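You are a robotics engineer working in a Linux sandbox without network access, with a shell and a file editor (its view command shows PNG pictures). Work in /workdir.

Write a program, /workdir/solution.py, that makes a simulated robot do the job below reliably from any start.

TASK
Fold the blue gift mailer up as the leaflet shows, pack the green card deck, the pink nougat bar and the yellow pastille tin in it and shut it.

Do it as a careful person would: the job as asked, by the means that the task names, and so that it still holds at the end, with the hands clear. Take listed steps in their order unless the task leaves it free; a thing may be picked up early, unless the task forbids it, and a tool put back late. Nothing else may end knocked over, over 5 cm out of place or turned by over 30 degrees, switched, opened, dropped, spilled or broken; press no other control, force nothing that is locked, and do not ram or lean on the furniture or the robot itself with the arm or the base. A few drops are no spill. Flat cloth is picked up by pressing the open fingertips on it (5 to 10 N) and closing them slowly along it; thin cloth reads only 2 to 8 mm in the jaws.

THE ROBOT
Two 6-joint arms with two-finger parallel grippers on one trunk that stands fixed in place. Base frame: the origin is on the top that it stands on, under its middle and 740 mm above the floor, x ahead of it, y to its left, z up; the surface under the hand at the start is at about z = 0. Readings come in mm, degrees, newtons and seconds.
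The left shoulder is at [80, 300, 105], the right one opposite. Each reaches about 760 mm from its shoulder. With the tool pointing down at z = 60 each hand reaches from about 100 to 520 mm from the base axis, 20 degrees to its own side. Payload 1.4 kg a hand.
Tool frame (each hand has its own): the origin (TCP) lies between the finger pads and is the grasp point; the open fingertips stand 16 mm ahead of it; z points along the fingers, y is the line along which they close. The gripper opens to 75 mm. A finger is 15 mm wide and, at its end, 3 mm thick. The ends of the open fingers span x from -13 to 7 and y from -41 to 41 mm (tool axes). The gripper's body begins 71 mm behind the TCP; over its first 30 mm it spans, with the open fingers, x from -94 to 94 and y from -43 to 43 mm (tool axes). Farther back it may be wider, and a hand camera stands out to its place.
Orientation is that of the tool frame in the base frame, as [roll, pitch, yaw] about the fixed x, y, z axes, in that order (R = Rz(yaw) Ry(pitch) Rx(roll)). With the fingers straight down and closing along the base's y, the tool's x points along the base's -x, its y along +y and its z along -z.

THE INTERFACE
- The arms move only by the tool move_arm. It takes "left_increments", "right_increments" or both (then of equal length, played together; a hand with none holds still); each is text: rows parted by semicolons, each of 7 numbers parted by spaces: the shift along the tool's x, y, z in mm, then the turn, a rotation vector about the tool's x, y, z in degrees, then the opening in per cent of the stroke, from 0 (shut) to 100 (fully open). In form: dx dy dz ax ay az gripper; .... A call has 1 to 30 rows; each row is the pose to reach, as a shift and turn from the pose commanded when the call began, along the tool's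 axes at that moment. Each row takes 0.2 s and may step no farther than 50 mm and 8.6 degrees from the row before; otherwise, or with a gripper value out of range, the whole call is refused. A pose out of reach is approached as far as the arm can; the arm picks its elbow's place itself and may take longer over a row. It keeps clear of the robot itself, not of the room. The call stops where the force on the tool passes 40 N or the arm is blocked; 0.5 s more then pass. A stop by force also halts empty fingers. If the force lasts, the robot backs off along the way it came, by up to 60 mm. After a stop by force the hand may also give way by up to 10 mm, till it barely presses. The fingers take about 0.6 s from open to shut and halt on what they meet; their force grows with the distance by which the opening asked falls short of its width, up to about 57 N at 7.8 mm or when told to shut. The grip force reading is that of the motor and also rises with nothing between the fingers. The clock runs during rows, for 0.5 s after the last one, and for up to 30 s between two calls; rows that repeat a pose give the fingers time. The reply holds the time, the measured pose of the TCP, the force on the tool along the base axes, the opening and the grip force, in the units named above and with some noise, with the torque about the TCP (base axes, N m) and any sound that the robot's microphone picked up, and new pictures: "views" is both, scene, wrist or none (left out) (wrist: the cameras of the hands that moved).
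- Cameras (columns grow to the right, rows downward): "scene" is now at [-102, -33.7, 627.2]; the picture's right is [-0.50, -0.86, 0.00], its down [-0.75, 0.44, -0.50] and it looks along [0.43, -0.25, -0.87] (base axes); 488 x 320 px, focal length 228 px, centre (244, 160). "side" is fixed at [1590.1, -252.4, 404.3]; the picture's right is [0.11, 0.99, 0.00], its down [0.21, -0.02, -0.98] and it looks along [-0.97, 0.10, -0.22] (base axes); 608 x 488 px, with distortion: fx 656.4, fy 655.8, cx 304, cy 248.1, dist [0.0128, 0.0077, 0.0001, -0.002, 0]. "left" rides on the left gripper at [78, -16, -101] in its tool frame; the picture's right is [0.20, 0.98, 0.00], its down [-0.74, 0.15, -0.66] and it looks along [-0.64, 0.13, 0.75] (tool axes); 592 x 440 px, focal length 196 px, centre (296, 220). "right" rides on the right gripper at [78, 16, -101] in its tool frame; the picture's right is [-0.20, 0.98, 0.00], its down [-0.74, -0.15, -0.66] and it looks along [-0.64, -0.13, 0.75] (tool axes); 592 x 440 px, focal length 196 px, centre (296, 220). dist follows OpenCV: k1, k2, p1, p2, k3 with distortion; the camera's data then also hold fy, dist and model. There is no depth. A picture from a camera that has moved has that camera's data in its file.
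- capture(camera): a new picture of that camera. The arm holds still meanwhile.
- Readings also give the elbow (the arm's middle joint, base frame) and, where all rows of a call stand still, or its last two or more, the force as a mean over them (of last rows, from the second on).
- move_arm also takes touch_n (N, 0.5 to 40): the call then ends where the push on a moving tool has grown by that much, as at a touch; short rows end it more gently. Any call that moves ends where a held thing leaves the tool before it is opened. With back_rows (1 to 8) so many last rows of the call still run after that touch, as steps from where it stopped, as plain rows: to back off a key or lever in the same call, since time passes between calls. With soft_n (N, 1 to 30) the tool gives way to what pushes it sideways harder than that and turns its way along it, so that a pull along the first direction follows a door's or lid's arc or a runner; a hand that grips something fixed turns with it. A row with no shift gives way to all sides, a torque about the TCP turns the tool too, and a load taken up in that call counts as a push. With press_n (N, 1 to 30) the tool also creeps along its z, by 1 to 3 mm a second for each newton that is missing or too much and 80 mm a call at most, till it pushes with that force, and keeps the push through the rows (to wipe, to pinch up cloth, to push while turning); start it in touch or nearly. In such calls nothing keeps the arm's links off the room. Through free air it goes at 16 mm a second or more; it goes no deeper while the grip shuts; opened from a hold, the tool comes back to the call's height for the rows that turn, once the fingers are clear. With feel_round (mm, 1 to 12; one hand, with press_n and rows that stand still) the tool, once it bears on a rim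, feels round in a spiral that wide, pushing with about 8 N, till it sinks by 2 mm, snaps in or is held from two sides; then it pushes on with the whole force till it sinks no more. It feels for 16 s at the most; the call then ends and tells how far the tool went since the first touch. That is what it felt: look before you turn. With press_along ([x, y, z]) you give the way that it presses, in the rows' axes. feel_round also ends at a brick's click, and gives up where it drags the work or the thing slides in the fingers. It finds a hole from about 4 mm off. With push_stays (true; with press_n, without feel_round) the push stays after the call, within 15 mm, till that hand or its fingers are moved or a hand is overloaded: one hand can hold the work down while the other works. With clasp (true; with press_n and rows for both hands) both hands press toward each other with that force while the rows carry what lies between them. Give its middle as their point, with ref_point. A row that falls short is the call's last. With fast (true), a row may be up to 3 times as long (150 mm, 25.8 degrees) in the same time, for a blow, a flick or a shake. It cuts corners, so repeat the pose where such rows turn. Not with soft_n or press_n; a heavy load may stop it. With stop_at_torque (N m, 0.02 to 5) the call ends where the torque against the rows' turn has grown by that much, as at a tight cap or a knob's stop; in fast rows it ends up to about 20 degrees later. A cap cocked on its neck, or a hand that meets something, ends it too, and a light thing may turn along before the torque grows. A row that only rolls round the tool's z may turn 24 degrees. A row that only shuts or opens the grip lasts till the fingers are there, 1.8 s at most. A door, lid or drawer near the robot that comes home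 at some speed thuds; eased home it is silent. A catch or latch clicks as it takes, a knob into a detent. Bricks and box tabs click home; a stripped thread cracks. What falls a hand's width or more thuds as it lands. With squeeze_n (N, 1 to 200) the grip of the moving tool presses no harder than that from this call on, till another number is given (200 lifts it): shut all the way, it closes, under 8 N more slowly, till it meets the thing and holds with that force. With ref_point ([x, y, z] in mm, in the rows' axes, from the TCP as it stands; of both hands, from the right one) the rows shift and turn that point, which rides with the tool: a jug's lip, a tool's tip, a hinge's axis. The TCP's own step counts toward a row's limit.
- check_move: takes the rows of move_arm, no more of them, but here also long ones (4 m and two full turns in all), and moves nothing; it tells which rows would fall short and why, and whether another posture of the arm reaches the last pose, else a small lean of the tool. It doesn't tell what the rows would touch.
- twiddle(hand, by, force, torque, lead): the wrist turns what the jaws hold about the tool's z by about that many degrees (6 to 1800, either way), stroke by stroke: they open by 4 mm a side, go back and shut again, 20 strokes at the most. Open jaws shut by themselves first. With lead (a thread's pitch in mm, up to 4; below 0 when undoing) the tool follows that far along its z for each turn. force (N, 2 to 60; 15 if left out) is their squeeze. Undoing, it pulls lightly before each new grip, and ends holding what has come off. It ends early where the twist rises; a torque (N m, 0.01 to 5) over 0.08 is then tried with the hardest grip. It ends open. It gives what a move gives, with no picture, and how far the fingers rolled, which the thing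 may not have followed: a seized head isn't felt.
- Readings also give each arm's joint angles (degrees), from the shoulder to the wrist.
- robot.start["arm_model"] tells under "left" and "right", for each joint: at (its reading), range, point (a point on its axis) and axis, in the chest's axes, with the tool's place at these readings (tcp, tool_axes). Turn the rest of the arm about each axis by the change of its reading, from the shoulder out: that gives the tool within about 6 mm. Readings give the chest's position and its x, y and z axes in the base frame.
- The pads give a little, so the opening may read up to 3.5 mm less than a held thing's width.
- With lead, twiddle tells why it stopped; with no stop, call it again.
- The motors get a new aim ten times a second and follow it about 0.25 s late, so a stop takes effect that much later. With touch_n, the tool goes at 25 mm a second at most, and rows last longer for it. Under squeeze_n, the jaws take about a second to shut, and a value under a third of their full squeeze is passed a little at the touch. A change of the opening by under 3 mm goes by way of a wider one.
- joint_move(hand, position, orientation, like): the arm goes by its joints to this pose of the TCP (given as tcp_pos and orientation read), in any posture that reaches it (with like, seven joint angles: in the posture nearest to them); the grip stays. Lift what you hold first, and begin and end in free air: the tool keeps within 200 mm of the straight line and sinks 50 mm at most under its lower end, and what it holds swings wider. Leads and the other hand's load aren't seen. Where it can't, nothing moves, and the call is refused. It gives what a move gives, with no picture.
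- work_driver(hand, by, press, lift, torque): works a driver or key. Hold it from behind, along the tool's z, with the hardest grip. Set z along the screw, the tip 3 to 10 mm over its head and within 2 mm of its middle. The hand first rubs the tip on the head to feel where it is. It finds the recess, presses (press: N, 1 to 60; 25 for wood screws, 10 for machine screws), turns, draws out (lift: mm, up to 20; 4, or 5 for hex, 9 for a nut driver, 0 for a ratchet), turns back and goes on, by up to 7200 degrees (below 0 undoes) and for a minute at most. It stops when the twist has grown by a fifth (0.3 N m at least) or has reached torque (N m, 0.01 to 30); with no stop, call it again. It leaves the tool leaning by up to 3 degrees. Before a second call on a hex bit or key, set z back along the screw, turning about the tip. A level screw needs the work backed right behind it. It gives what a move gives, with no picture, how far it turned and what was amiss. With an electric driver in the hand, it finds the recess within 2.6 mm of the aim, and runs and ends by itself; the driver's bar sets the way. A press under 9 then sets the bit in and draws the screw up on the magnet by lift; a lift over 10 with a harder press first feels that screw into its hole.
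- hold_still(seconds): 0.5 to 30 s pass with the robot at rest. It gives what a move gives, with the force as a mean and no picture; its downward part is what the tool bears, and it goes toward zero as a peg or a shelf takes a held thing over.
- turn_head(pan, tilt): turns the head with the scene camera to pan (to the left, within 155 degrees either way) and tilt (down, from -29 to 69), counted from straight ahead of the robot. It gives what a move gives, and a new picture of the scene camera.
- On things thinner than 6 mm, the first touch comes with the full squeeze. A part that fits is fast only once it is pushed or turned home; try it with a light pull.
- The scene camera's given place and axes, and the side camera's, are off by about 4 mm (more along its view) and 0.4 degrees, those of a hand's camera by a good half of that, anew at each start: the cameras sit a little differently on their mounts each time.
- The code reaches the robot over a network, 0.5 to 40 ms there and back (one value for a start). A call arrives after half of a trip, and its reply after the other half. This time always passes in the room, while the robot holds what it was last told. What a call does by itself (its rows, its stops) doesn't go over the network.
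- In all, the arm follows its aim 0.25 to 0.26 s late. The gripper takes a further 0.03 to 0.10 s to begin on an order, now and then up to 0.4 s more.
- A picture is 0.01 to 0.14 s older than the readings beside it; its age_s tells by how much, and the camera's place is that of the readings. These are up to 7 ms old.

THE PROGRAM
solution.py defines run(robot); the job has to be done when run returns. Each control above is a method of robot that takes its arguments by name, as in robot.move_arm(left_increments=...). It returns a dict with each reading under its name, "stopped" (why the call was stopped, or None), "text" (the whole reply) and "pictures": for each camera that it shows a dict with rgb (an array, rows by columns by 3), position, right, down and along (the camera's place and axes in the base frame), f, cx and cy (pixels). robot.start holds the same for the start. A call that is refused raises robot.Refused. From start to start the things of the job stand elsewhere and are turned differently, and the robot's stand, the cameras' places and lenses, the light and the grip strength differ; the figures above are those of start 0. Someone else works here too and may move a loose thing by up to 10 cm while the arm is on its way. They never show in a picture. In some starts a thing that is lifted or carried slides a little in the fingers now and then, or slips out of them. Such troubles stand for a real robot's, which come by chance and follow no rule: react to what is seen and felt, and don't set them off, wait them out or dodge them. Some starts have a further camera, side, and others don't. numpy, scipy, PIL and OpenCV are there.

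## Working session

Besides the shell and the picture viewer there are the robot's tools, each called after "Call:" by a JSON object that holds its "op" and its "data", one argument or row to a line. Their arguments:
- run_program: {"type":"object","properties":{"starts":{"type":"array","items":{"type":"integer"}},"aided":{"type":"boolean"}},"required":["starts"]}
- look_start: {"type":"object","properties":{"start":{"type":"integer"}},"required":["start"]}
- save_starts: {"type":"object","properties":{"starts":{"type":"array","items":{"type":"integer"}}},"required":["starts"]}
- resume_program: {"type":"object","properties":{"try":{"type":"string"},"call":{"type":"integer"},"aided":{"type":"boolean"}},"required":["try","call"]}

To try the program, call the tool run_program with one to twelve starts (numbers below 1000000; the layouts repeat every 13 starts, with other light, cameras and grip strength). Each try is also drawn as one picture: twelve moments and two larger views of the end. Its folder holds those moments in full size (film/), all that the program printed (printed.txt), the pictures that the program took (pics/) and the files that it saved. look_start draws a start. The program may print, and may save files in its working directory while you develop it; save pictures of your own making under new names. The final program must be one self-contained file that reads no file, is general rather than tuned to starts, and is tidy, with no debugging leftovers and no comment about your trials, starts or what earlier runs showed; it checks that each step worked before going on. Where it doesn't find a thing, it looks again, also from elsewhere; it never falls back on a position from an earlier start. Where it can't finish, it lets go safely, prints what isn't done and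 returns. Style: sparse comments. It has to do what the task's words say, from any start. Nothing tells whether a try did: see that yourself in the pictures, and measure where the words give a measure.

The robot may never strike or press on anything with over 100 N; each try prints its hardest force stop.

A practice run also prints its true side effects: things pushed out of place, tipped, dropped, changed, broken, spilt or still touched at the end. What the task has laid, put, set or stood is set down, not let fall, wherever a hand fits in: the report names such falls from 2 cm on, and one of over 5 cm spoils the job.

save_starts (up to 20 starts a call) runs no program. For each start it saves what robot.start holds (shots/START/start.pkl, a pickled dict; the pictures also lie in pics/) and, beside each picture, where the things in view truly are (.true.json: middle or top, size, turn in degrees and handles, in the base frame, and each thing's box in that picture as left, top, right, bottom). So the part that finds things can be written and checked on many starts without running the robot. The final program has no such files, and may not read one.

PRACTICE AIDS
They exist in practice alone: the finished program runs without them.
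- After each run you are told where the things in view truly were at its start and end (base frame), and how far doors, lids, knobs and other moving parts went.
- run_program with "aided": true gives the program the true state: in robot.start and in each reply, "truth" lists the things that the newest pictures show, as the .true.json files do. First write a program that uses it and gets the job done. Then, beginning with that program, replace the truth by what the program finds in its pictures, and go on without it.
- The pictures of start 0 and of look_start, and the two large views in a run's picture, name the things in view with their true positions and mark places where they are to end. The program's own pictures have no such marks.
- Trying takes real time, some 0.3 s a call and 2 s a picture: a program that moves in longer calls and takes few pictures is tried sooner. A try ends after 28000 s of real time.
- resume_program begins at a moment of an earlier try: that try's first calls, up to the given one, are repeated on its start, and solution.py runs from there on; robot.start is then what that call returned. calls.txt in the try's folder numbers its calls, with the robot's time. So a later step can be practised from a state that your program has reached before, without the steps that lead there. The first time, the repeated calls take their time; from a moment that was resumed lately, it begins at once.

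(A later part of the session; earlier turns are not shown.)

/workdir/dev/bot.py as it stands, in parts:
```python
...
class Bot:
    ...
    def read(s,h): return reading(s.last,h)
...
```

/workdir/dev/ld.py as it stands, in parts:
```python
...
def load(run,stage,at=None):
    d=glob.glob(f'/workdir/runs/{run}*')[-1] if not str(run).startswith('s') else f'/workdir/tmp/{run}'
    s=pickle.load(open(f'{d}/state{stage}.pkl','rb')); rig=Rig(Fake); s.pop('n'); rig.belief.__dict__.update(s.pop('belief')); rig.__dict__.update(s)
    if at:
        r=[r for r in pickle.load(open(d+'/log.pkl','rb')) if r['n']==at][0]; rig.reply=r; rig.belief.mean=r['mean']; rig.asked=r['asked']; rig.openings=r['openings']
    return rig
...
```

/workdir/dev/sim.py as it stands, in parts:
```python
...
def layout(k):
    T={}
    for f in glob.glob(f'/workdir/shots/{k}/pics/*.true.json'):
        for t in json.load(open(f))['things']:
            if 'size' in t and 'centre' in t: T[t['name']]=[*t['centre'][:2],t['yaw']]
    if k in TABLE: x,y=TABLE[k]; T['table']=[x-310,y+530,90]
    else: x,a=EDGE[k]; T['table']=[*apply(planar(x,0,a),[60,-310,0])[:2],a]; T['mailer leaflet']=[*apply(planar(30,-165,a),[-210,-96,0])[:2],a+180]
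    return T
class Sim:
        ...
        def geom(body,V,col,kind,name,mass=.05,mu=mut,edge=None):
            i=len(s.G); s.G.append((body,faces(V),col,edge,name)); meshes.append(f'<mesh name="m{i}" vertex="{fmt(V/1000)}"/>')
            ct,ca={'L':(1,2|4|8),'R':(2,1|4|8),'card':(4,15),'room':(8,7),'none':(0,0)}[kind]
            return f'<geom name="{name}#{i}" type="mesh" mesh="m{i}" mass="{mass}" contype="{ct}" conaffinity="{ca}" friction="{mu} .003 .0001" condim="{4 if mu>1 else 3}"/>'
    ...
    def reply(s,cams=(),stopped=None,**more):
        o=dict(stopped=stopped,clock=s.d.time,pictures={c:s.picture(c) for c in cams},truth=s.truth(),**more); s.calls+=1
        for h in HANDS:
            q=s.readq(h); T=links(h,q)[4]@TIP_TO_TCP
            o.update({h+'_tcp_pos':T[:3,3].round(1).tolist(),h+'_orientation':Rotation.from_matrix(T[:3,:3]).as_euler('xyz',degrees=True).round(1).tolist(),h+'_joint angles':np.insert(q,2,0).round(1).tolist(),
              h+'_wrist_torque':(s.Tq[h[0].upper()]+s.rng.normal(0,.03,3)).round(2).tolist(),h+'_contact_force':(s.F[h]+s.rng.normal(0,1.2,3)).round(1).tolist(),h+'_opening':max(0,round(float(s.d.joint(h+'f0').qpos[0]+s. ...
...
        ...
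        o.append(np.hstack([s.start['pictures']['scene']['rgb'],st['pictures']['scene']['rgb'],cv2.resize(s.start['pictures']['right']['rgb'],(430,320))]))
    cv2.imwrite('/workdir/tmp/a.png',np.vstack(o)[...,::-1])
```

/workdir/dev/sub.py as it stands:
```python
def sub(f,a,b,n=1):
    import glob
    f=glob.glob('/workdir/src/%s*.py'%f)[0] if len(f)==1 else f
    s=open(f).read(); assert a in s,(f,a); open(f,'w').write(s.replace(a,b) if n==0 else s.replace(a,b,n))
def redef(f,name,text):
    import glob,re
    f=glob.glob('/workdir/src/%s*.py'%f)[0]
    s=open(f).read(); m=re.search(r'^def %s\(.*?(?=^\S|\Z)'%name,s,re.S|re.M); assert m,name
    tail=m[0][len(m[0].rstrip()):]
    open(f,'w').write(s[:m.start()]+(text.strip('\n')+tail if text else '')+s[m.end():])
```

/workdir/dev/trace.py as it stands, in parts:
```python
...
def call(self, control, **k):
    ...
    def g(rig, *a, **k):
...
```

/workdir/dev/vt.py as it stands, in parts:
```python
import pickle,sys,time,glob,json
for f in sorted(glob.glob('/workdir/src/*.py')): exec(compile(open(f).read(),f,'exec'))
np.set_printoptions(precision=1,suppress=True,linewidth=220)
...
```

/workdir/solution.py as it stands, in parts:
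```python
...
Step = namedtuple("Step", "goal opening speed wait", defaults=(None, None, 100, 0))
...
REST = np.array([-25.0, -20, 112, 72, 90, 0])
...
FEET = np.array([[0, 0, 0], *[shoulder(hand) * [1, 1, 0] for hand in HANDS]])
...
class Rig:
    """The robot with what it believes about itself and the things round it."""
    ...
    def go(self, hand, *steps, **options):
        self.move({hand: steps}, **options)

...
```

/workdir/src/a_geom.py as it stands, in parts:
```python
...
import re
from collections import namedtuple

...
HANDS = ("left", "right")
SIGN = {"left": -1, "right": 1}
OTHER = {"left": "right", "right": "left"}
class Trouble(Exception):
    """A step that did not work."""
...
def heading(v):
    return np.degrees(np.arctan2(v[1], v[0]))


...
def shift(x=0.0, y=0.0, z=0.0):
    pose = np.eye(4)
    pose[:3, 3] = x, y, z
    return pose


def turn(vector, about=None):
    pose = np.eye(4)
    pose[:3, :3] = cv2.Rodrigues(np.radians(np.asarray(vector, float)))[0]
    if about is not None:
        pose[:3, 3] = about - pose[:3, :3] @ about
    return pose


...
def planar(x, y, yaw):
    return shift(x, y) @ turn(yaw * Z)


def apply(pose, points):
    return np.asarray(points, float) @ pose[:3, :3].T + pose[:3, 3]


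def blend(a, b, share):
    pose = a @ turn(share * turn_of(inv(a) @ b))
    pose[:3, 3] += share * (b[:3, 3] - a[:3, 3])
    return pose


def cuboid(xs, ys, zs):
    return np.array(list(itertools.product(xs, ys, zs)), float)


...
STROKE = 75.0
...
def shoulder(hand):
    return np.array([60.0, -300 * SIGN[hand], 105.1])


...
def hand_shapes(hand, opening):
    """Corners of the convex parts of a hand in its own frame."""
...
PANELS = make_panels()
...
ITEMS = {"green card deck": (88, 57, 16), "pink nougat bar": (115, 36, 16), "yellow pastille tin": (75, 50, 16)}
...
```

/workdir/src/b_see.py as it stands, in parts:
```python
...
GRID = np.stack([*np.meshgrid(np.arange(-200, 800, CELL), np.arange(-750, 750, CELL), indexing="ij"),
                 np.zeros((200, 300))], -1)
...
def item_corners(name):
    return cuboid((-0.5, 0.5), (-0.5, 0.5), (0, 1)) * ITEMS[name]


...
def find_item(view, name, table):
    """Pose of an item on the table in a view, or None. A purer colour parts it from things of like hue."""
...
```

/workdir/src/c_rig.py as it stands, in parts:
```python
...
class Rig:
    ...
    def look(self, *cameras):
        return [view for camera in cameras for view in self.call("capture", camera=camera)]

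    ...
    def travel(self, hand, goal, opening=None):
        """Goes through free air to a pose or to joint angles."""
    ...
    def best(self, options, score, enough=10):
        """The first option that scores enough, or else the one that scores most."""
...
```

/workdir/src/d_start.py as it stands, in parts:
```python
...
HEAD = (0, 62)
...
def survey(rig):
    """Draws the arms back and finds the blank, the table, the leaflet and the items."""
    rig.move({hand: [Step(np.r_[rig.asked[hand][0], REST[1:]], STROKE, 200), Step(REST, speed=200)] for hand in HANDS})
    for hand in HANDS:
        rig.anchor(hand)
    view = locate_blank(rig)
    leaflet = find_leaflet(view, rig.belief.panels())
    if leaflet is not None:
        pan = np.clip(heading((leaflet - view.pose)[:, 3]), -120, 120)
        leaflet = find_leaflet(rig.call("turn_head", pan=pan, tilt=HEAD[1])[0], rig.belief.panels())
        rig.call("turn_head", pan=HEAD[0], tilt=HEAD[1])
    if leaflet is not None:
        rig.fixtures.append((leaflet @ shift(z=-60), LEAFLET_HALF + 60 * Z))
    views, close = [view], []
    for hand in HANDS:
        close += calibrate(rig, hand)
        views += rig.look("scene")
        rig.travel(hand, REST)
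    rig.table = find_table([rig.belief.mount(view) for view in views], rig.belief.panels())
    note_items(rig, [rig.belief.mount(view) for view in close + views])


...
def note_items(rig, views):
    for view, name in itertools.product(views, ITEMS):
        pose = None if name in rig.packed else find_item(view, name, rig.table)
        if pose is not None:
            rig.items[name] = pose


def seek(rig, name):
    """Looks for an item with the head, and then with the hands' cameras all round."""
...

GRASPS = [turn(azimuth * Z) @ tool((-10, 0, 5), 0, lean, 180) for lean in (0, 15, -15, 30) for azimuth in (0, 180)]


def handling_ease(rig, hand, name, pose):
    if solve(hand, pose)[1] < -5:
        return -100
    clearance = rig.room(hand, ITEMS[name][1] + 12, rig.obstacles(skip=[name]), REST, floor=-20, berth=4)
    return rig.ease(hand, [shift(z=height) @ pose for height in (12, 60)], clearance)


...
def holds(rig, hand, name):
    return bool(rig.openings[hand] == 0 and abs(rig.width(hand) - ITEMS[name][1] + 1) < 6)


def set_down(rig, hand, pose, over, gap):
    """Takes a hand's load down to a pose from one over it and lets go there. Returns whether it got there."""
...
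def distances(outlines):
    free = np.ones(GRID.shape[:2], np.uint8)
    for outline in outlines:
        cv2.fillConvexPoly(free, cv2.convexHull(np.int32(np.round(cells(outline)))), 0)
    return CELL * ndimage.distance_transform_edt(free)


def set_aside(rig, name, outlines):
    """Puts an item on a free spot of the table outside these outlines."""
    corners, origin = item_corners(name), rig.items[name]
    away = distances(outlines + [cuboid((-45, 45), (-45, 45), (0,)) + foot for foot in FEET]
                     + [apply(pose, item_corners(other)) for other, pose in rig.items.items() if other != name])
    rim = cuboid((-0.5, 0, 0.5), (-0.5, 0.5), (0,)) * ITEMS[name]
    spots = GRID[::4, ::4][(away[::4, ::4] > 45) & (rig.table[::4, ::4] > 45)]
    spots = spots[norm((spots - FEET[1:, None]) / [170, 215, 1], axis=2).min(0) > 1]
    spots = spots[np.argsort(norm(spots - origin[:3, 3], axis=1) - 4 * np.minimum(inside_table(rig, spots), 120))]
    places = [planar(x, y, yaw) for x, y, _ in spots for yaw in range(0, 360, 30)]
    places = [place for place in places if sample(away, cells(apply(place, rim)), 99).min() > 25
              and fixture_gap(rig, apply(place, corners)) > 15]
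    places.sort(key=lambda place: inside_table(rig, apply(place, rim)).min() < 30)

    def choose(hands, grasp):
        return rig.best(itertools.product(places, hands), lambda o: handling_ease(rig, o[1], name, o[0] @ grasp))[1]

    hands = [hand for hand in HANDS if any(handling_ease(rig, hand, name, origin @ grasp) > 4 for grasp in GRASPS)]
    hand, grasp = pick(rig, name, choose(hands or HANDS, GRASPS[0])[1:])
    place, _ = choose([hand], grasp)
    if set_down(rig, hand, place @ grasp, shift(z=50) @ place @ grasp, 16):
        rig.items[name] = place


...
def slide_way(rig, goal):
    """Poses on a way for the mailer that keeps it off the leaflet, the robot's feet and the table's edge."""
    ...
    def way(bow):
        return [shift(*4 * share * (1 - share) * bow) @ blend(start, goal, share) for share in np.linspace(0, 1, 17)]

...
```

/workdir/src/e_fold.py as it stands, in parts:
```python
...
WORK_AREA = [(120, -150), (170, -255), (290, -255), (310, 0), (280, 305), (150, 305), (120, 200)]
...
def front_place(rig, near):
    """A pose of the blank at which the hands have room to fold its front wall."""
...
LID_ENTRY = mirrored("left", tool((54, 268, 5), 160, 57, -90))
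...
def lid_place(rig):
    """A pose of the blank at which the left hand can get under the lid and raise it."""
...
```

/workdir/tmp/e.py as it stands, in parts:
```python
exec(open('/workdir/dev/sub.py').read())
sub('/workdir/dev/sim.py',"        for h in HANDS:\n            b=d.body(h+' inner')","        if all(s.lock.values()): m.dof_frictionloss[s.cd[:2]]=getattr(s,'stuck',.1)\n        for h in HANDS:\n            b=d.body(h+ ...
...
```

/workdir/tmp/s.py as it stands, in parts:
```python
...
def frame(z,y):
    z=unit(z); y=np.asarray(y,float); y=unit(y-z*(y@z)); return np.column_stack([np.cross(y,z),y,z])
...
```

```bash
cd /workdir && sed -n '15,27p;56,74p;80,127p;161,205p' dev/sim.py | cut -c1-300
```

```text
def layout(k):
    T={}
    for f in glob.glob(f'/workdir/shots/{k}/pics/*.true.json'):
        for t in json.load(open(f))['things']:
            if 'size' in t and 'centre' in t: T[t['name']]=[*t['centre'][:2],t['yaw']]
    if k in TABLE: x,y=TABLE[k]; T['table']=[x-310,y+530,90]
    else: x,a=EDGE[k]; T['table']=[*apply(planar(x,0,a),[60,-310,0])[:2],a]; T['mailer leaflet']=[*apply(planar(30,-165,a),[-210,-96,0])[:2],a+180]
    return T
class Sim:
    Refused=type('Refused',(Exception,),{})
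    def __init__(s,seed,err=1.,mu=1.2,mut=.5,soft=.09,keep=.57,jit=0):
        s.rng=r=np.random.default_rng(seed); s.L=L=layout(seed%13); st=pickle.load(open(f'/workdir/shots/{seed%13}/start.pkl','rb')); s.G=[]; meshes=[]; s.soft=soft; s.keep=keep
        for n in list(ITEMS)+['blue gift mailer']: L[n]=L[n]+jit*r.uniform(-1,1,3)*([12,12,180] if n in ITEMS else [6,6,2])
            for c in CREASES:
                if PANELS[c][0]==n: x+=f'<body name="{c}"><joint name="{c}" pos="{fmt(PANELS[c][1]/1000)}" axis="{fmt(PANELS[c][2])}" range="-1.6 2.46" damping=".004" armature="4e-5"/>'+panel(c)+'</body>'
            return x
        free=lambda n,p,g:f'<body name="{n}" pos="{p[0]/1000} {p[1]/1000} 0" euler="0 0 {np.radians(p[2])}"><freejoint name="{n}"/>{g}</body>'
        W+=free('base',L['blue gift mailer'],panel('base'))
        for (n,z),col,m in zip(ITEMS.items(),((25,100,60),(215,135,155),(215,175,50)),(.09,.07,.05)):
            W+=free(n,L[n],geom(n,cuboid((-.5,.5),(-.5,.5),(0,1))*z,col,'card',n.split()[-1],m)+geom(n,cuboid((-.4,.4),(-.3,.3),(.9,1.02))*z,(225,222,210),'none','label',1e-5))
        ex=''.join(f'<exclude body1="{h} outer" body2="{h} inner"/>' for h in HANDS); eq=''.join(f'<joint joint1="{h}f0" joint2="{h}f1" solref=".004 1"/>' for h in HANDS)
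        s.m=m=mujoco.MjModel.from_xml_string(f'<mujoco><compiler angle="radian" boundinertia="1e-9"/><option timestep=".002" integrator="implicitfast" cone="elliptic" impratio="10" noslip_iterations="2"><flag multiccd="enable"/></option><default><geom solref=".005 1" solimp=".98 .999 .0005"/></defau
        s.d=d=mujoco.MjData(m); s.names=[m.geom(i).name.split('#')[0] for i in range(m.ngeom)]
        s.qi={h:[m.joint(f'{h}{i}').qposadr[0] for i in range(6)] for h in HANDS}; s.cj=[m.joint(c).id for c in CREASES]; s.cq=m.jnt_qposadr[s.cj]; s.cd=m.jnt_dofadr[s.cj]
        s.wid=np.array([np.ptp(PANELS[c][3]@abs(PANELS[c][2])) for c in CREASES])/100; s.rest=np.zeros(16); s.peak=np.zeros(16); s.lock={h:False for h in HANDS}
        s.cmd={};s.q={};s.g={};s.qf={};s.gf={}
        for h in HANDS:
            T=shift(*st[h+'_tcp_pos']); T[:3,:3]=Rotation.from_euler('xyz',st[h+'_orientation'],degrees=True).as_matrix(); s.cmd[h]=T; s.q[h]=solve(h,T@inv(TIP_TO_TCP))[0]; s.qf[h]=s.q[h].copy(); s.g[h]=s.gf[h]=75.
            d.qpos[s.qi[h]]=s.rad(h,s.q[h]); d.joint(h+'f0').qpos=d.joint(h+'f1').qpos=.0375
        s.head=list(st['head pan, tilt']); s.f=st['pictures']['scene']['f']; s.herr=shift(*r.normal(0,[2,2,4])*err)@turn(r.normal(0,.25,3)*err)
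        s.F={h:np.zeros(3) for h in HANDS}; s.hits={}; s.sound=[]; s.calls=0; s.npic=0; s.frames=[]; s.film=None; s.worst=0
        mujoco.mj_forward(m,d); s.run(.3); s.start=s.reply(['scene','left','right'])
    def tick(s):
        if not hasattr(s,'slick') and s.peak[CREASES.index('back')]>2:
            s.slick=1
            for i in range(s.m.ngeom):
                if s.m.geom_friction[i,0]>1: s.m.geom_friction[i,0]=.7 if 'fin' in s.m.geom(i).name else .5
        if getattr(s,'light',1)!=getattr(s,'lit',1):
            for n in ITEMS: b=s.m.body(n); f=s.light/getattr(s,'lit',1); b.mass*=f; b.inertia*=f
            s.lit=s.light
        if hasattr(s,'fmu'):
            for i in range(s.m.ngeom):
                if 'fin' in s.m.geom(i).name: s.m.geom_friction[i,0]=s.fmu; s.m.geom_priority[i]=2
            del s.fmu
        if hasattr(s,'tmu'):
            g=s.m.geom('table#'); g.priority=1; g.friction[0]=s.tmu; del s.tmu
        m,d=s.m,s.d; th=d.qpos[s.cq]; s.peak=np.maximum(s.peak,abs(th)); y=.148
        k=np.where(s.peak<y,.5,.074/(.45*s.peak+.081))
        lo=np.sign(th)*np.maximum(abs(th)-y,0)*.49; s.rest=np.where(th>0,np.maximum(s.rest,lo-(s.rest<0)*.5),np.minimum(s.rest,lo+(s.rest>0)*.5))
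        s.rest+=np.where((s.peak>y)&(.61*(th-.148)>s.rest),.61*(th-.148)-s.rest,0)*.02/1.5
        for c,j in zip(CREASES,s.cj):
            if 'ear' in c: m.jnt_range[j,1]=2.95
        m.jnt_stiffness[s.cj]=k*s.wid*getattr(s,'stiff',1); m.qpos_spring[s.cq]=s.rest; m.dof_frictionloss[s.cd]=.002*s.wid
        if all(s.lock.values()): m.dof_frictionloss[s.cd[:2]]=getattr(s,'stuck',.1)
        for h in HANDS:
            b=d.body(h+' inner'); Ti=s.body(h+' inner'); B=s.body('base'); p=apply(inv(B)@Ti,[SIGN[h]*243.5,0,1.5])
            if not s.lock[h] and abs(abs(p[0])-86.4)<2.5 and p[2]<6.5: s.lock[h]=True; s.sound.append('click, click')
            if s.lock[h]:
                for c in('outer','top','inner'): i=CREASES.index(f'{h} {c}'); m.jnt_stiffness[s.cj[i]]=3; m.qpos_spring[s.cq[i]]=np.pi/2
        for i,h in enumerate(HANDS):
            s.qf[h]+=(s.q[h]-s.qf[h])*.2; s.gf[h]+=np.clip(s.g[h]-s.gf[h],-2.5,2.5)
            d.ctrl[7*i:7*i+6]=s.rad(h,s.qf[h]); d.ctrl[7*i+6]=(s.gf[h]-(6 if s.gf[h]<.1 else 0))/2000
        mujoco.mj_step(m,d,10)
        f=np.zeros(6); F={'L':np.zeros(3),'R':np.zeros(3)}; tot={}; s.Tq={'L':np.zeros(3),'R':np.zeros(3)}; tcp={h[0].upper():(s.body(h+'tip')@TIP_TO_TCP)[:3,3]/1000 for h in HANDS}
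        for i,(a,b) in enumerate(d.contact.geom):
            a,b=s.names[a],s.names[b]
            if a[0] in 'LR' or b[0] in 'LR' or 'leaflet' in(a,b) or 'mast' in(a,b):
                mujoco.mj_contactForce(m,d,i,f); w=d.contact.frame[i].reshape(3,3).T@f[:3]; key='-'.join(sorted((a,b))); tot[key]=tot.get(key,0)+w*(1 if a<b else -1)
                if a[0] in F: F[a[0]]-=w; s.Tq[a[0]]-=np.cross(d.contact.pos[i]-tcp[a[0]],w)
                if b[0] in F: F[b[0]]+=w; s.Tq[b[0]]+=np.cross(d.contact.pos[i]-tcp[b[0]],w)
        for k,w in tot.items(): s.hits[k]=max(s.hits.get(k,0),norm(w))
        for h in HANDS: s.F[h]+=(F[h[0].upper()]-s.F[h])*.4
        if s.film and d.time>=s.film[0]: s.film[0]+=s.film[1]; s.frames.append((d.time,d.qpos.copy()))
    def run(s,t,to=None,limit=None):
        a={h:s.q[h].copy() for h in to or {}}; n=max(1,round(t/.02))
        for i in range(n):
            for h in a: s.q[h]=a[h]+(to[h]-a[h])*(i+1)/n
            s.tick()
            for h in limit or {}:
                if norm(s.F[h])>40 or norm(s.F[h]-limit[h][0])>limit[h][1]: s.worst=max(s.worst,norm(s.F[h])); return h
    def truth(s):
        o=[dict(name='blue gift mailer '+c,now=a) for c,a in s.angles().items()]
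        for n in['base',*ITEMS]:
            T=s.body(n); o.append(dict(name='blue gift mailer' if n=='base' else n,centre=apply(T,[0,0,1.5 if n=='base' else 8]).round(1).tolist(),yaw=round(float(heading(T[:,0])),1),tilt=round(np.degrees(np.arccos(min(1,T[2,2]))))))
        return o
    def reply(s,cams=(),stopped=None,**more):
        o=dict(stopped=stopped,clock=s.d.time,pictures={c:s.picture(c) for c in cams},truth=s.truth(),**more); s.calls+=1
        for h in HANDS:
            q=s.readq(h); T=links(h,q)[4]@TIP_TO_TCP
            o.update({h+'_tcp_pos':T[:3,3].round(1).tolist(),h+'_orientation':Rotation.from_matrix(T[:3,:3]).as_euler('xyz',degrees=True).round(1).tolist(),h+'_joint angles':np.insert(q,2,0).round(1).tolist(),
              h+'_wrist_torque':(s.Tq[h[0].upper()]+s.rng.normal(0,.03,3)).round(2).tolist(),h+'_contact_force':(s.F[h]+s.rng.normal(0,1.2,3)).round(1).tolist(),h+'_opening':max(0,round(float(s.d.joint(h+'f0').qpos[0]+s.d.joint(h+'f1').qpos[0])*1000,1))})
        if s.sound: o['heard']=', '.join(s.sound)
        o['text']=o.get('heard',''); s.sound=[]; return o
    def move_arm(s,views=None,touch_n=None,squeeze_n=None,press_n=None,**k):
        rows={h:np.array([r.split() for r in k.pop(h+'_increments').split(';')],float) for h in HANDS if h+'_increments' in k}; assert not k,k
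        n={len(r) for r in rows.values()}; assert len(n)==1 and max(n)<=30; n=max(n); c0=dict(s.cmd); more={}; stop=None; lim={h:(s.F[h].copy(),touch_n or 99) for h in rows}
        for h,r in rows.items():
            P=[np.eye(4)]+[shift(*x[:3])@turn(x[3:6]) for x in r]
            for a,b in zip(P,P[1:]):
                if norm((b-a)[:3,3])>50 or norm(turn_of(inv(a)@b))>8.6: raise s.Refused('row too long')
            if r[:,6].min()<0 or r[:,6].max()>100: raise s.Refused('grip')
            if squeeze_n: s.m.actuator_forcerange[7*HANDS.index(h)+6]=[-2*min(57,squeeze_n),114]
        for i in range(n):
            to={}; t=.2
            for h,r in rows.items():
                if press_n: c0[h]=shift(*s.cmd[h][:3,2]*.2*(press_n+2+s.F[h]@s.cmd[h][:3,2]))@c0[h]
                T=c0[h]@shift(*r[i,:3])@turn(r[i,3:6]); q,mg=solve(h,T@inv(TIP_TO_TCP))
                gg=balls_gap(guard_balls(h,q),guard_balls(OTHER[h],s.q[OTHER[h]]))
                if mg<0 or body_gap(h,q)<-6 or gg<-2: more[h+' hand out of reach, approached as far as the arm can']=f'row {i+1} q {q} gap {body_gap(h,q):.0f} other {gg:.0f}'; continue
                dist=norm((T-s.cmd[h])[:3,3]); t=max(t,abs(q-s.q[h]).max()/100,dist/25 if touch_n else 0)
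                if abs(T-s.cmd[h]).max()<1e-3: t=max(t,abs(r[i,6]*.75-s.g[h])/110)
                s.cmd[h]=T; to[h]=q; s.g[h]=r[i,6]*.75
            lg=lambda h,q:norm(np.maximum(abs(apply(inv(planar(*s.L['mailer leaflet'])@shift(y=-96)@turn(55*X)@shift(0,152,-60))@links(h,q)[3],(-55,0,10)))-(210,152,60),0))
            for h in to:
                if lg(h,to[h])<min(48,lg(h,s.q[h])): stop=h+' blocked'
            stop=stop or s.run(t,to,lim)
            if stop or more: break
        if stop:
            for h in rows: s.q[h]=s.readq(h); s.cmd[h]=links(h,s.q[h])[4]@TIP_TO_TCP
        s.run(.5)
        return s.reply({'both':['scene',*rows],'scene':['scene'],'wrist':list(rows)}.get(views,[]),stop and f'stopped in row {i+1} ({stop} hand): force',**more)
    def joint_move(s,hand,position,orientation,like=None):
        T=shift(*position); T[:3,:3]=Rotation.from_euler('xyz',orientation,degrees=True).as_matrix(); q,mg=solve(hand,T@inv(TIP_TO_TCP))
        if mg<0: raise s.Refused('no posture')
        s.cmd[hand]=T; s.run(.4+abs(q-s.q[hand]).max()/50,{hand:q}); s.run(.5); return s.reply()
```

```bash
cd /workdir && sed -i "s/getattr(s,'stuck',.1)/getattr(s,'stuck',.002)/; s/getattr(s,'light',1)!=getattr(s,'lit',1)/getattr(s,'light',.45)!=getattr(s,'lit',1)/; s/f=s.light\/getattr(s,'lit',1)/f=getattr(s,'light',.45)\/getattr(s,'lit',1)/; s/            s.lit=s.light/            s.lit=getattr(s,'light',.45)/" dev/sim.py && cat > batch <<'E'
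#!/bin/bash
# batch "args" seeds... : replica runs, two at a time, from a frozen copy of src
a=$1; shift
printf '%s\n' "$@" | xargs -P2 -I{} sh -c "./rs {} $a >tmp/b{}.log 2>&1"
E
chmod +x batch && cat > sum <<'E'
#!/bin/bash
for s in "$@"; do f=tmp/s$s/out.txt; [ -f $f ] || f=$s/out.txt; echo "$s: $(grep '== done' $f | tail -1 | cut -c9-) retries:$(grep -c RETRY $f) $(grep 'FAILED\|ALL DONE' $f | cut -c1-230)"; done
E
chmod +x sum; (time ./batch "" 0 1 2 5) 2>&1 | grep real; ./sum 0 1 2 5
```

```text
real	1m56.909s
0: 0 call 23 t42 cpu16 retries:0 FAILED ['run:66', 'raise_front:115', 'clear_area:231', 'set_aside:217', 'pick:156'] Trouble('the pink nougat bar could not be picked up')
1: 5 call 171 t315 cpu15 retries:0 FAILED ['run:66', '<lambda>:11', 'raise_side:201', 'brace_walls:148', 'bear_evenly:126', 'go:166', 'move:77', 'move:159'] Trouble('a move ended early: out of reach')
2: 6 call 199 t340 cpu13 retries:0 FAILED ['run:66', '<lambda>:12', 'roll_side:217', 'go:166', 'move:77', 'move:159'] Trouble('a move ended early: stopped in row 3 (right blocked hand): force')
5: 0 call 23 t47 cpu16 retries:0 FAILED ['run:66', 'raise_front:115', 'clear_area:231', 'set_aside:219', 'set_down:167', 'travel:236', 'reach:122'] Trouble('the left hand cannot reach its place')
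```

```bash
cd /workdir && sed -n '1,14p' dev/sim.py | cut -c1-200 | grep -n "TABLE\|EDGE\|exec"; cat > tmp/lay.py <<'E'
import sys; sys.path.insert(0,'dev'); import sim, numpy as np, cv2
from sim import *
ims=[]
for k in range(13):
    L=layout(k); im=np.full((270,400,3),255,np.uint8)
    P=lambda p:np.int32(np.c_[200-p[:,1]/3.5,200-p[:,0]/3.5])
    def poly(T,pts,c,fill=1): (cv2.fillPoly(im,[P(apply(T,pts))],c) if fill else cv2.polylines(im,[P(apply(T,pts))],True,c))
    R=lambda a,b:np.array([(-a,-b,0),(a,-b,0),(a,b,0),(-a,b,0)],float)
    s=Sim(k); g=s.m.geom('table#'); T=np.eye(4); T[:3,:3]=s.d.geom('table#').xmat.reshape(3,3); T[:3,3]=s.d.geom('table#').xpos*1000
    poly(T,R(*g.size[:2]*1000),(215,215,215))
    for n in PANELS: poly(planar(*L['blue gift mailer']),PANELS[n][3],(200,120,60))
    for (n,z),c in zip(ITEMS.items(),((60,140,25),(155,135,235),(50,175,215))): poly(planar(*L[n]),R(z[0]/2,z[1]/2),c)
    F=planar(*L['mailer leaflet'])@shift(y=-96)@turn(55*X)@shift(y=152); poly(F,R(210,152),(0,0,200),0); poly(F@shift(y=-150),R(210,4),(0,0,0))
    for f in((0,0),(60,300),(60,-300)): poly(shift(*f),R(42,42),(40,40,40))
    cv2.putText(im,str(k),(5,20),0,.7,(0,0,0),2); ims.append(im); print(k,np.round(L['mailer leaflet']),end='; ')
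ims+=[ims[0]*0]*2
cv2.imwrite('tmp/a.png',np.vstack([np.hstack(ims[i:i+3]) for i in range(0,15,3)]))
E
rm -f tmp/a.png; python tmp/lay.py
```

```text
3:exec(open('/workdir/src/a_geom.py').read())
13:TABLE={1:(540,-520),2:(535,-570),3:(535,-590),4:(490,-440),6:(545,-600),9:(540,-580),10:(535,-490),11:(535,-400)}
14:EDGE={0:(420,-50),5:(440,-42),7:(430,-47),8:(440,-42),12:(400,-47)}
0 [-179.  -66.  130.]; 1 [ 438. -273.  -89.]; 2 [ 434. -320.  -90.]; 3 [ 428. -342.  -94.]; 4 [ 390. -204.  -89.]; 5 [-190.  -96.  138.]; 6 [ 434. -370.  -90.]; 7 [-183.  -77.  133.]; 8 [-190.  -96.  138.]; 9 [ 442. -349.  -90.]; 10 [ 432. -257.  -88.]; 11 [ 428. -171.  -91.]; 12 [-183.  -77.  133.]; 
```

View /workdir/tmp/a.png

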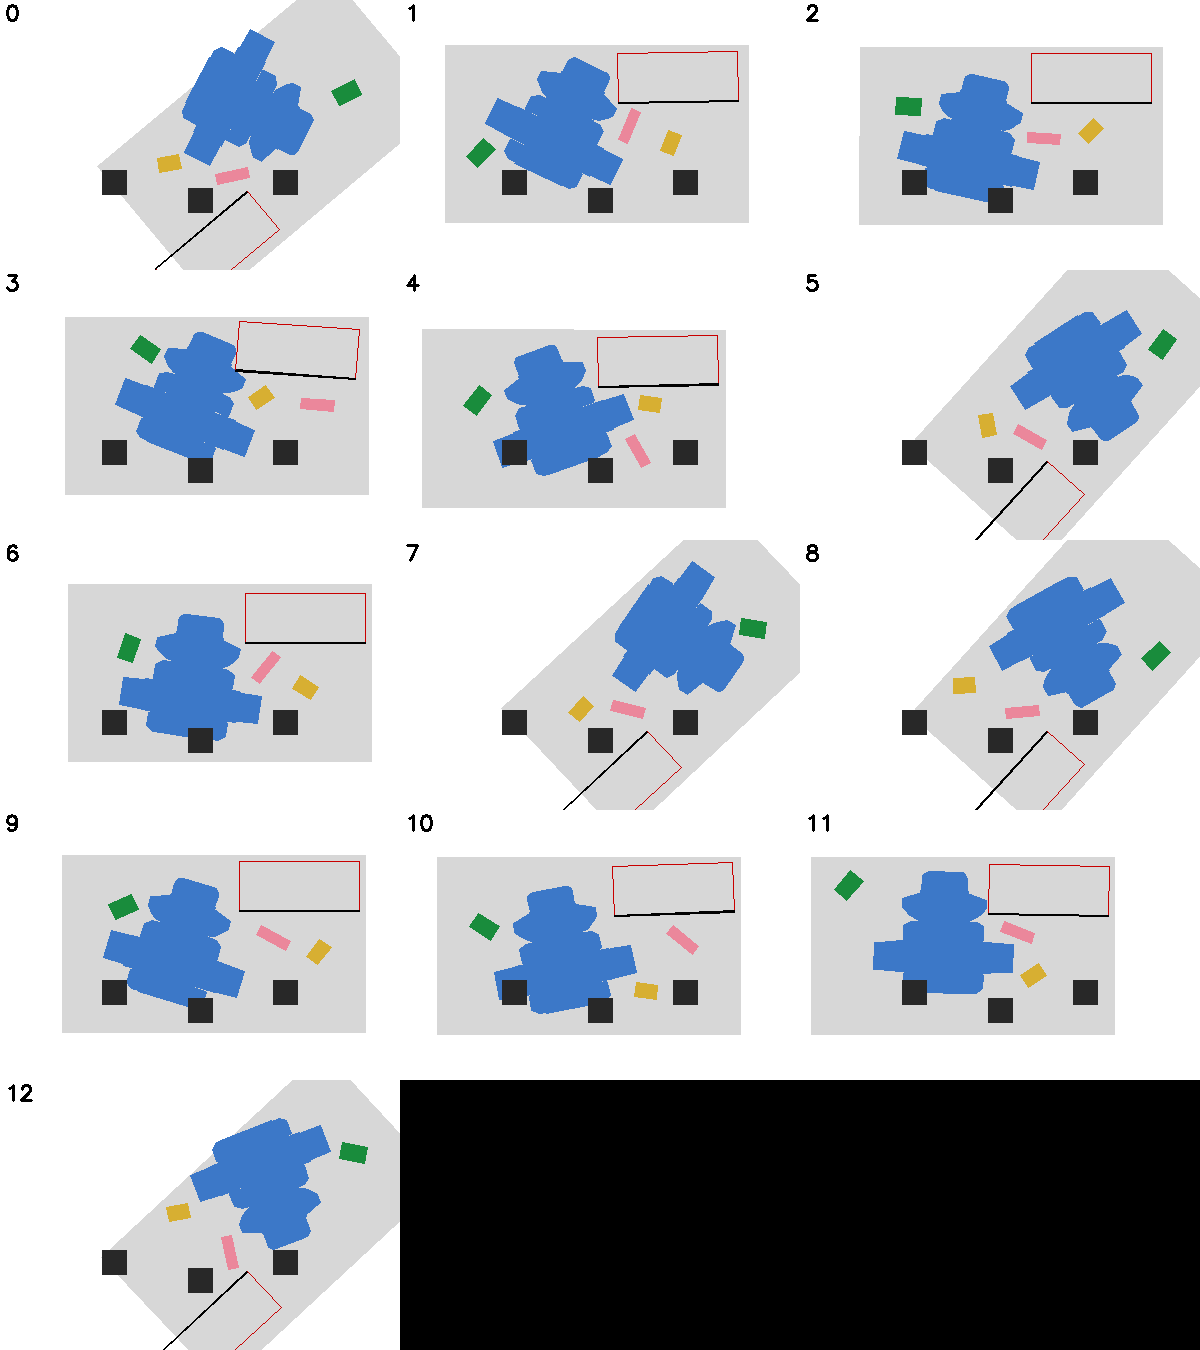

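```bash
cd /workdir && ./so 0 1 14 220; ./so 5 1 10 220; ./so 1 6 16 260; ./so 2 6 12 260
```

```text
== 1 fold the front wall up
> lid_place call 23 t42
< lid_place [217. 6. 0. -88.]
> front_place [217. 6. 0. -88.] call 23 t42
< front_place [329. -53. 0. -119.]
> pick pink nougat bar (left) call 23 t42
FAILED ['run:66', 'raise_front:115', 'clear_area:231', 'set_aside:217', 'pick:156'] Trouble('the pink nougat bar could not be picked up')
end t50.4 {} box [361. -105.2 151.7] t0 l[-0.3 0.5 1.4]
items ([375.0, -514.0, 8.0], 117.0, 0) ([83.0, -114.0, 8.0], 102.0, 0) ([129.0, 108.0, 8.0], 101.0, 0)
> set_down left [-10. 110. 5. 0.] [-10. 110. 55. 0.] 16 call 26 t55
< set_down True
 hits {'Lfin-bar': 61}
> pick yellow pastille tin (left) call 29 t62
< pick (left,[-10. 0. 5. -180.])
 hits {'Lfin-tin': 6}
> set_down left [635. -379. 5. -120.] [635. -379. 55. -120.] 16 call 32 t72
FAILED ['run:66', 'raise_front:115', 'clear_area:231', 'set_aside:219', 'set_down:167', 'travel:236', 'reach:122'] Trouble('the left hand cannot reach its place')
end t72.0 {} box [384.6 -268.7 122.9] t0 l[-0.9 -1. 1.8]
items ([439.0, -570.0, 8.0], -36.0, 0) ([-19.0, 112.6, 8.1], -179.3, 0) ([158.0, 42.8, 56.3], 10.8, 0)
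 > bring right [220. 41. 0. -90.] .. ([30. -54. 51. 0.],[30. -54. 51. 0.]) call 172 t319
 fit 174 r 0.95 box [212.3 53.8 -98. ] t0 r[-5.3 2.4 -1.6] F 77/76 B 69/70 lfe 97/94 lbe 85/85 rfe 88/88 rbe 84/86
 fit 178 sr 0.93 box [221.5 46.9 -89.5] t2 r[0.1 -2.1 -1.7] F 77/77 B 69/70 lfe 97/94 lbe 85/85 rfe 88/87 rbe 84/86 rw 2/-0
 hits {'Rfin-front': 28}
 fit 183 rs 0.99 box [218.9 44.6 -90.8] t0 r[-3.8 1.2 -1.7] F 77/76 B 69/69 lfe 96/94 lbe 85/85 rfe 88/86 rbe 84/86 rw 3/-0 ro 18/19
 hits {'Rfin-front': 20}
 > bring right [226. 25. 0. -84.] call 183 t341
 fit 185 r 0.97 box [218.9 44.8 -91. ] t0 r[-3.7 0.9 -0.5] F 77/76 B 69/69 lfe 96/94 lbe 85/85 rfe 88/86 rbe 85/86 ro 18/19
 fit 189 sr 0.98 box [226.2 26.9 -83.5] t1 r[-5.4 1.1 -0.3] F 77/77 B 69/70 lfe 96/94 lbe 85/85 rfe 88/86 rbe 86/86 ro 18/19
 hits {'Rfin-front': 9}
 > brace_walls left call 189 t346
 fit 193 lr 0.94 box [226.2 27.5 -83.5] t0 l[1. 0.9 1.2] r[-3.7 1.1 -0.4] F 90/89 B 69/70 lfe 96/94 lbe 85/85 rfe 88/86 rbe 86/86 ro 19/20
 !! 197 left row 1 q [25.7 -46. 165.9 10. 54.1 -22.6] gap -6 other 95
FAILED ['run:66', '<lambda>:11', 'raise_side:201', 'brace_walls:148', 'bear_evenly:126', 'go:166', 'move:77', 'move:159'] Trouble('a move ended early: out of reach')
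end t355.7 {'Rfin-front': 9, 'Lfin-left back ear': 15} box [226.2 27.5 -83.5] t0 l[-1. 0.3 1.4] r[-4.8 2.5 -0.5] F 90/89 B 69/91 lfe 96/94 lbe 85/94 rfe 88/87 rbe 86/86 ro 19/18
items ([190.1, 450.0, 8.1], -149.6, 0) ([260.3, -329.7, 8.1], 1.5, 0) ([222.2, -410.3, 8.0], 0.2, 0)
 hits {'Rfin-front': 12}
 > brace_walls left call 184 t326
 fit 188 lr 0.91 box [248. 28.7 -85. ] t0 l[1.2 0.9 1.5] r[-3.5 1. 0.7] F 90/89 B 69/70 lfe 95/92 lbe 85/84 rfe 92/87 rbe 89/86 ro 18/19
 fit 199 lrs 0.97 box [250.1 31.7 -84.3] t0 l[1.4 -0.2 1. ] r[-3.5 0.9 0.4] F 92/88 B 91/91 lfe 94/89 lbe 85/94 rfe 92/87 rbe 89/86 ro 18/19
 hits {'Rfin-front': 9, 'Lfin-left back ear': 15, 'Lfin-left front ear': 11}
== done 6 call 199 t340 cpu13
== 7 roll the right wall
> roll_side right call 199 t340
 !! 201 stopp stopped in row 3 (right blocked hand): force
FAILED ['run:66', '<lambda>:12', 'roll_side:217', 'go:166', 'move:77', 'move:159'] Trouble('a move ended early: stopped in row 3 (right blocked hand): force')
end t346.1 {'Lfin-left back ear': 8, 'Lfin-left front ear': 8} box [250.1 31.7 -84.3] t0 l[1.4 0.5 1.2] F 92/88 B 91/91 lfe 94/89 lbe 85/93 rfe 92/87 rbe 89/86 ro 18/19
items ([394.7, 388.8, 8.0], -30.0, 0) ([219.5, -407.2, 8.0], 150.7, 0) ([243.9, -333.8, 8.0], -43.5, 0)
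```

```bash
cd /workdir && cat > dev/rp.py <<'E'
"""exec(open('dev/rp.py').read()); rig=replica(seed,stage)"""
import sys,glob,pickle,os
os.environ['OMP_NUM_THREADS']=os.environ['OPENBLAS_NUM_THREADS']='1'
sys.path.insert(0,'/workdir/dev'); import sim
for f in sorted(glob.glob('/workdir/src/*.py')): exec(compile(open(f).read(),f,'exec'))
np.set_printoptions(precision=1,suppress=True,linewidth=200)
def replica(seed,stage):
    d=f'/workdir/tmp/s{seed}'; s=sim.Sim.__new__(sim.Sim); s.__dict__=pickle.load(open(f'{d}/sim{stage}.pkl','rb')); s.start=s.reply(); rig=Rig(s)
    st=pickle.load(open(f'{d}/state{stage}.pkl','rb')); st.pop('n'); rig.belief.__dict__.update(st.pop('belief')); rig.__dict__.update(st); return rig
def xy(T): return np.r_[T[:2,3],heading(T[:,0])].round()
E
cat > tmp/t.py <<'E'
exec(open('dev/rp.py').read())
for seed in (0,5):
  rig=replica(seed,1)
  for n,p in rig.items.items():
    print(seed,n,xy(p),*[(h,[round(handling_ease(rig,h,n,p@g)) for g in GRASPS]) for h in HANDS])
E
python tmp/t.py
```

```text
0 green card deck [ 375. -516.  117.] ('left', [-100, -100, -100, -100, -100, -100, -100, -100]) ('right', [-100, 34, -100, 37, -100, -7, -100, 36])
0 pink nougat bar [  85. -114.  102.] ('left', [-100, 9, -100, -39, -100, -100, -100, -48]) ('right', [-5, -100, -8, -100, -64, -100, -28, -100])
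0 yellow pastille tin [132. 108. -79.] ('left', [33, -100, -22, -100, 20, -100, -60, -100]) ('right', [-100, 19, -100, 26, -100, -100, -100, 32])
5 green card deck [ 439. -568.  141.] ('left', [-100, -100, -100, -100, -100, -100, -100, -100]) ('right', [-100, -27, -100, 37, -100, -100, -100, 36])
5 pink nougat bar [ 118. -106.   61.] ('left', [-100, 10, -100, 25, -100, -13, -100, 31]) ('right', [24, -100, -28, -100, 25, -100, -60, -100])
5 yellow pastille tin [158.  42.  11.] ('left', [36, 37, -26, 28, 31, 22, -86, 11]) ('right', [18, 10, -54, -6, 19, 23, -101, -100])
```

```bash
cd /workdir && ./batch "0 0" 7 8 12 4 11 10 6 9 3; cat > tmp/t.py <<'E'
exec(open('dev/rp.py').read())
ims=[]
for seed in (0,5,7,8,12,4):
    rig=replica(seed,1); later=lid_place(rig); place=front_place(rig,later); way=slide_way(rig,place)
    lifter = np.vstack(hand_shapes("left", 0)[:5])
    wa=[WORK_AREA, np.vstack([apply(later @ shift(x) @ LID_ENTRY, lifter) for x in (0, -40)])]
    im=np.full((200,300,3),255,np.uint8); im[rig.table>0]=(210,210,210); im[rig.table>45]=(180,180,180)
    O=lambda bs:[apply(b,p[3]) for b in bs for p in PANELS.values()]
    for o,c in((wa,(150,220,150)),(O(way+[blend(place,later,.5),later]),(250,200,160)),(O([place]),(250,150,100)),(O(way[:1]),(200,80,30))): m=distances(o)==0; im[m]=im[m]*.3+np.array(c)*.7
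    m=norm((GRID-FEET[1:,None,None])/[170,215,1],axis=3).min(0)<1; im[m>ndimage.binary_erosion(m)]=0
    for n,p in rig.items.items(): im[distances([apply(p,item_corners(n))])==0]=(0,0,200)
    im[distances([cuboid((-45,45),(-45,45),(0,))+f for f in FEET])==0]=40
    ims.append(im[::-1,::-1]); print(seed,xy(rig.belief.box),xy(place),xy(later))
cv2.imwrite('tmp/a.png',cv2.resize(np.vstack([np.hstack(ims[:3]),np.hstack(ims[3:])]),None,fx=1.3,fy=1.3))
E
rm -f tmp/a.png; python tmp/t.py
```

```text
0 [ 361. -105.  152.] [ 329.  -53. -119.] [217.   6. -88.]
5 [ 385. -269.  123.] [ 308.  -85. -117.] [215.  12. -88.]
7 [ 400. -225.  145.] [ 285. -103.  -69.] [221.  13. -87.]
8 [ 397. -198.  119.] [ 308.  -85. -117.] [215.  12. -88.]
12 [ 406. -214.  111.] [276. -79. -57.] [221.  13. -87.]
4 [130. 131. -69.] [233. 187. -97.] [214. 187. -90.]
```

View /workdir/tmp/a.png

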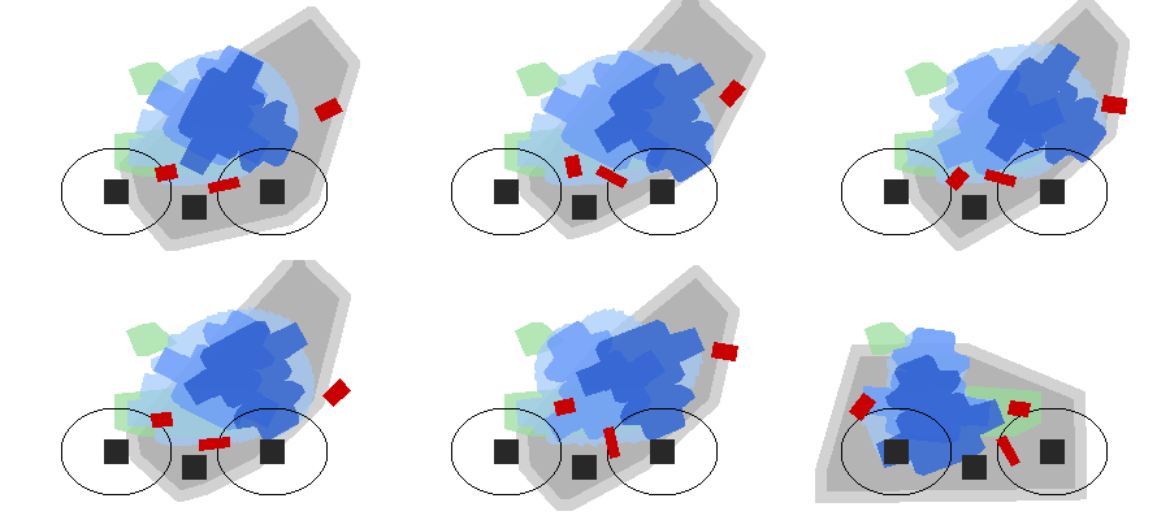

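```bash
cd /workdir && cp -r src tmp/src_0930 && cat > tmp/e.py <<'E'
exec(open('dev/sub.py').read())
sub('a','from collections import namedtuple','from collections import Counter, namedtuple')
sub('d','''        views += rig.look("scene")
        rig.travel(hand, REST)
''','''        for pan in (-50 * SIGN[hand], HEAD[0]):
            views += rig.call("turn_head", pan=pan, tilt=HEAD[1])
        rig.travel(hand, REST)
''')
sub('d','''for azimuth in (0, 180)]
''','''for azimuth in (0, 180)]
END_GRASPS = [shift(x) @ grasp for grasp in GRASPS for x in (-18, 18)]
''')
sub('d','for height in (12, 60)], clearance)','for height in (0, 60)], clearance)')
sub('d','REST, floor=-20, berth=4)','REST, floor=-32, berth=4)')
redef('d','pick','''
def pick(rig, name, grasps=GRASPS, later_ease=lambda hand, grasp: np.inf):
    """Takes an item off the table. Returns the hand and its pose in the item's frame."""
    def ease(option):
        least = min(12, handling_ease(rig, option[0], name, pose @ grasps[option[1]]))
        return min(least, later_ease(option[0], grasps[option[1]]) if least > -10 else -200) - 6 * misses[option]

    width, misses = ITEMS[name][1], Counter()
    for spare in (16, 16, 9, 16, 9, 6):
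        if name not in rig.items:
            seek(rig, name)
        pose = rig.items[name]
        near = sorted(HANDS, key=lambda hand: norm(pose[:3, 3] - shoulder(hand)))
        _, (hand, index) = rig.best([(hand, index) for index in range(len(grasps)) for hand in near], ease)
        grasp = grasps[index]
        rig.travel(OTHER[hand], REST)
        rig.travel(hand, shift(z=55) @ pose @ grasp, STROKE)
        seen = find_item(rig.look(hand)[0], name, rig.table)
        misses[hand, index] += 1
        if seen is None:
            del rig.items[name]
            continue
        rig.items[name] = seen = seen @ turn(180 * Z * (seen[:, 0] @ pose[:, 0] < 0))
        if norm((seen - pose)[:3, 3]) > 25 or rig.ease(hand, [seen @ grasp, shift(z=50) @ seen @ grasp]) < 0:
            continue
        with contextlib.suppress(Trouble):
            rig.go(hand, Step(shift(z=25) @ seen @ grasp, width + spare), Step(seen @ grasp, speed=60, wait=0.2),
                   Step(opening=0, wait=1), Step(shift(z=50) @ seen @ grasp), squeeze_n=30)
        del rig.items[name]
        if holds(rig, hand, name):
            rig.loads[hand] = name
            return hand, grasp
        rig.go(hand, Step(opening=width + spare), Step(shift(z=55) @ seen @ grasp))
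        note_items(rig, rig.look(hand))
    raise Trouble(f"the {name} could not be picked up")
''')
s=open('src/d_start.py').read(); i=s.index('    def choose(hands, grasp):'); j=s.index('    if set_down(rig, hand, place @ grasp')
open('src/d_start.py','w').write(s[:i]+'''    def choose(hand, grasp):
        return rig.best(places, lambda place: handling_ease(rig, hand, name, place @ grasp), 16)

    hand, grasp = pick(rig, name, GRASPS + END_GRASPS, lambda *option: choose(*option)[0])
    _, place = choose(hand, grasp)
'''+s[j:])
E
python tmp/e.py; time ./batch "0 1" 0 5 7 8 12 4; ./sum 0 5 7 8 12 4; grep -h "pick\|> set_down" tmp/s{0,5,7,8,12,4}/out.txt | sed 's/  */ /g' | cut -c1-90
```

```text
0: 1 call 87 t164 cpu37 retries:0 ALL DONE
5: 1 call 90 t177 cpu36 retries:0 ALL DONE
7: 1 call 107 t197 cpu50 retries:0 ALL DONE
8: 1 call 101 t177 cpu38 retries:0 ALL DONE
12: 1 call 114 t189 cpu49 retries:0 ALL DONE
4: 1 call 81 t163 cpu34 retries:0 ALL DONE
> pick pink nougat bar .. call 25 t46
< pick (right,[ 8. 0. 5. -180.])
> set_down right [ 204. -463. 5. -120.] [ 204. -463. 55. -120.] 16 call 28 t54
> pick yellow pastille tin .. call 31 t62
< pick (right,[ -10. 0. 5. -180.])
> set_down right [ -30. 110. 5. -180.] [ -30. 110. 55. -180.] 16 call 34 t71
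> pick pink nougat bar .. call 25 t51
< pick (left,[ -10. 0. 5. -180.])
> set_down left [-10. 110. 5. 0.] [-10. 110. 55. 0.] 16 call 28 t59
> pick yellow pastille tin .. call 31 t66
< pick (right,[ 8. 0. 5. -180.])
> set_down right [ 533. -534. 5. 30.] [ 533. -534. 55. 30.] 16 call 35 t79
> pick green card deck .. call 24 t47
< pick (right,[10. -0. 5. 0.])
> set_down right [ -49. 105. 5. -150.] [ -49. 105. 55. -150.] 16 call 27 t54
> pick pink nougat bar .. call 30 t63
< pick (right,[10. -0. 5. 0.])
> set_down right [ 469. -505. 5. 30.] [ 469. -505. 55. 30.] 16 call 33 t70
> pick yellow pastille tin .. call 37 t81
< pick (right,[ -10. 0. 5. -180.])
> set_down right [ 590. -510. 5. -180.] [ 590. -510. 55. -180.] 16 call 41 t94
> pick pink nougat bar .. call 24 t42
< pick (left,[10. -0. 5. 0.])
> set_down left [-10. 110. 5. 0.] [-10. 110. 55. 0.] 16 call 27 t49
> pick yellow pastille tin .. call 30 t58
< pick (right,[ -10. 0. 5. -180.])
> set_down right [ 130. -490. 5. -180.] [ 130. -490. 55. -180.] 16 call 35 t74
> pick pink nougat bar .. call 25 t43
< pick (right,[ -10. 0. 5. -180.])
> set_down right [ 250. -470. 5. -180.] [ 250. -470. 55. -180.] 16 call 28 t50
> pick yellow pastille tin .. call 31 t56
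< pick (right,[ -10. 0. 5. -180.])
> set_down right [ 140. -480. 5. 90.] [ 140. -480. 55. 90.] 16 call 34 t64
> pick green card deck .. call 25 t51
< pick (left,[ -10. 0. 5. -180.])
> set_down left [ -30. 490. 5. -180.] [ -30. 490. 55. -180.] 16 call 28 t58
> pick pink nougat bar .. call 31 t67
< pick (right,[ -10. 0. 5. -180.])
> set_down right [ -10. -110. 5. 0.] [ -10. -110. 55. 0.] 16 call 35 t76
> pick yellow pastille tin .. call 38 t85
< pick (right,[ -10. 0. 5. -180.])
> set_down right [ 240. -340. 5. -90.] [ 240. -340. 55. -90.] 16 call 41 t93
real	3m4.160s
user	6m2.833s
sys	0m0.730s
```

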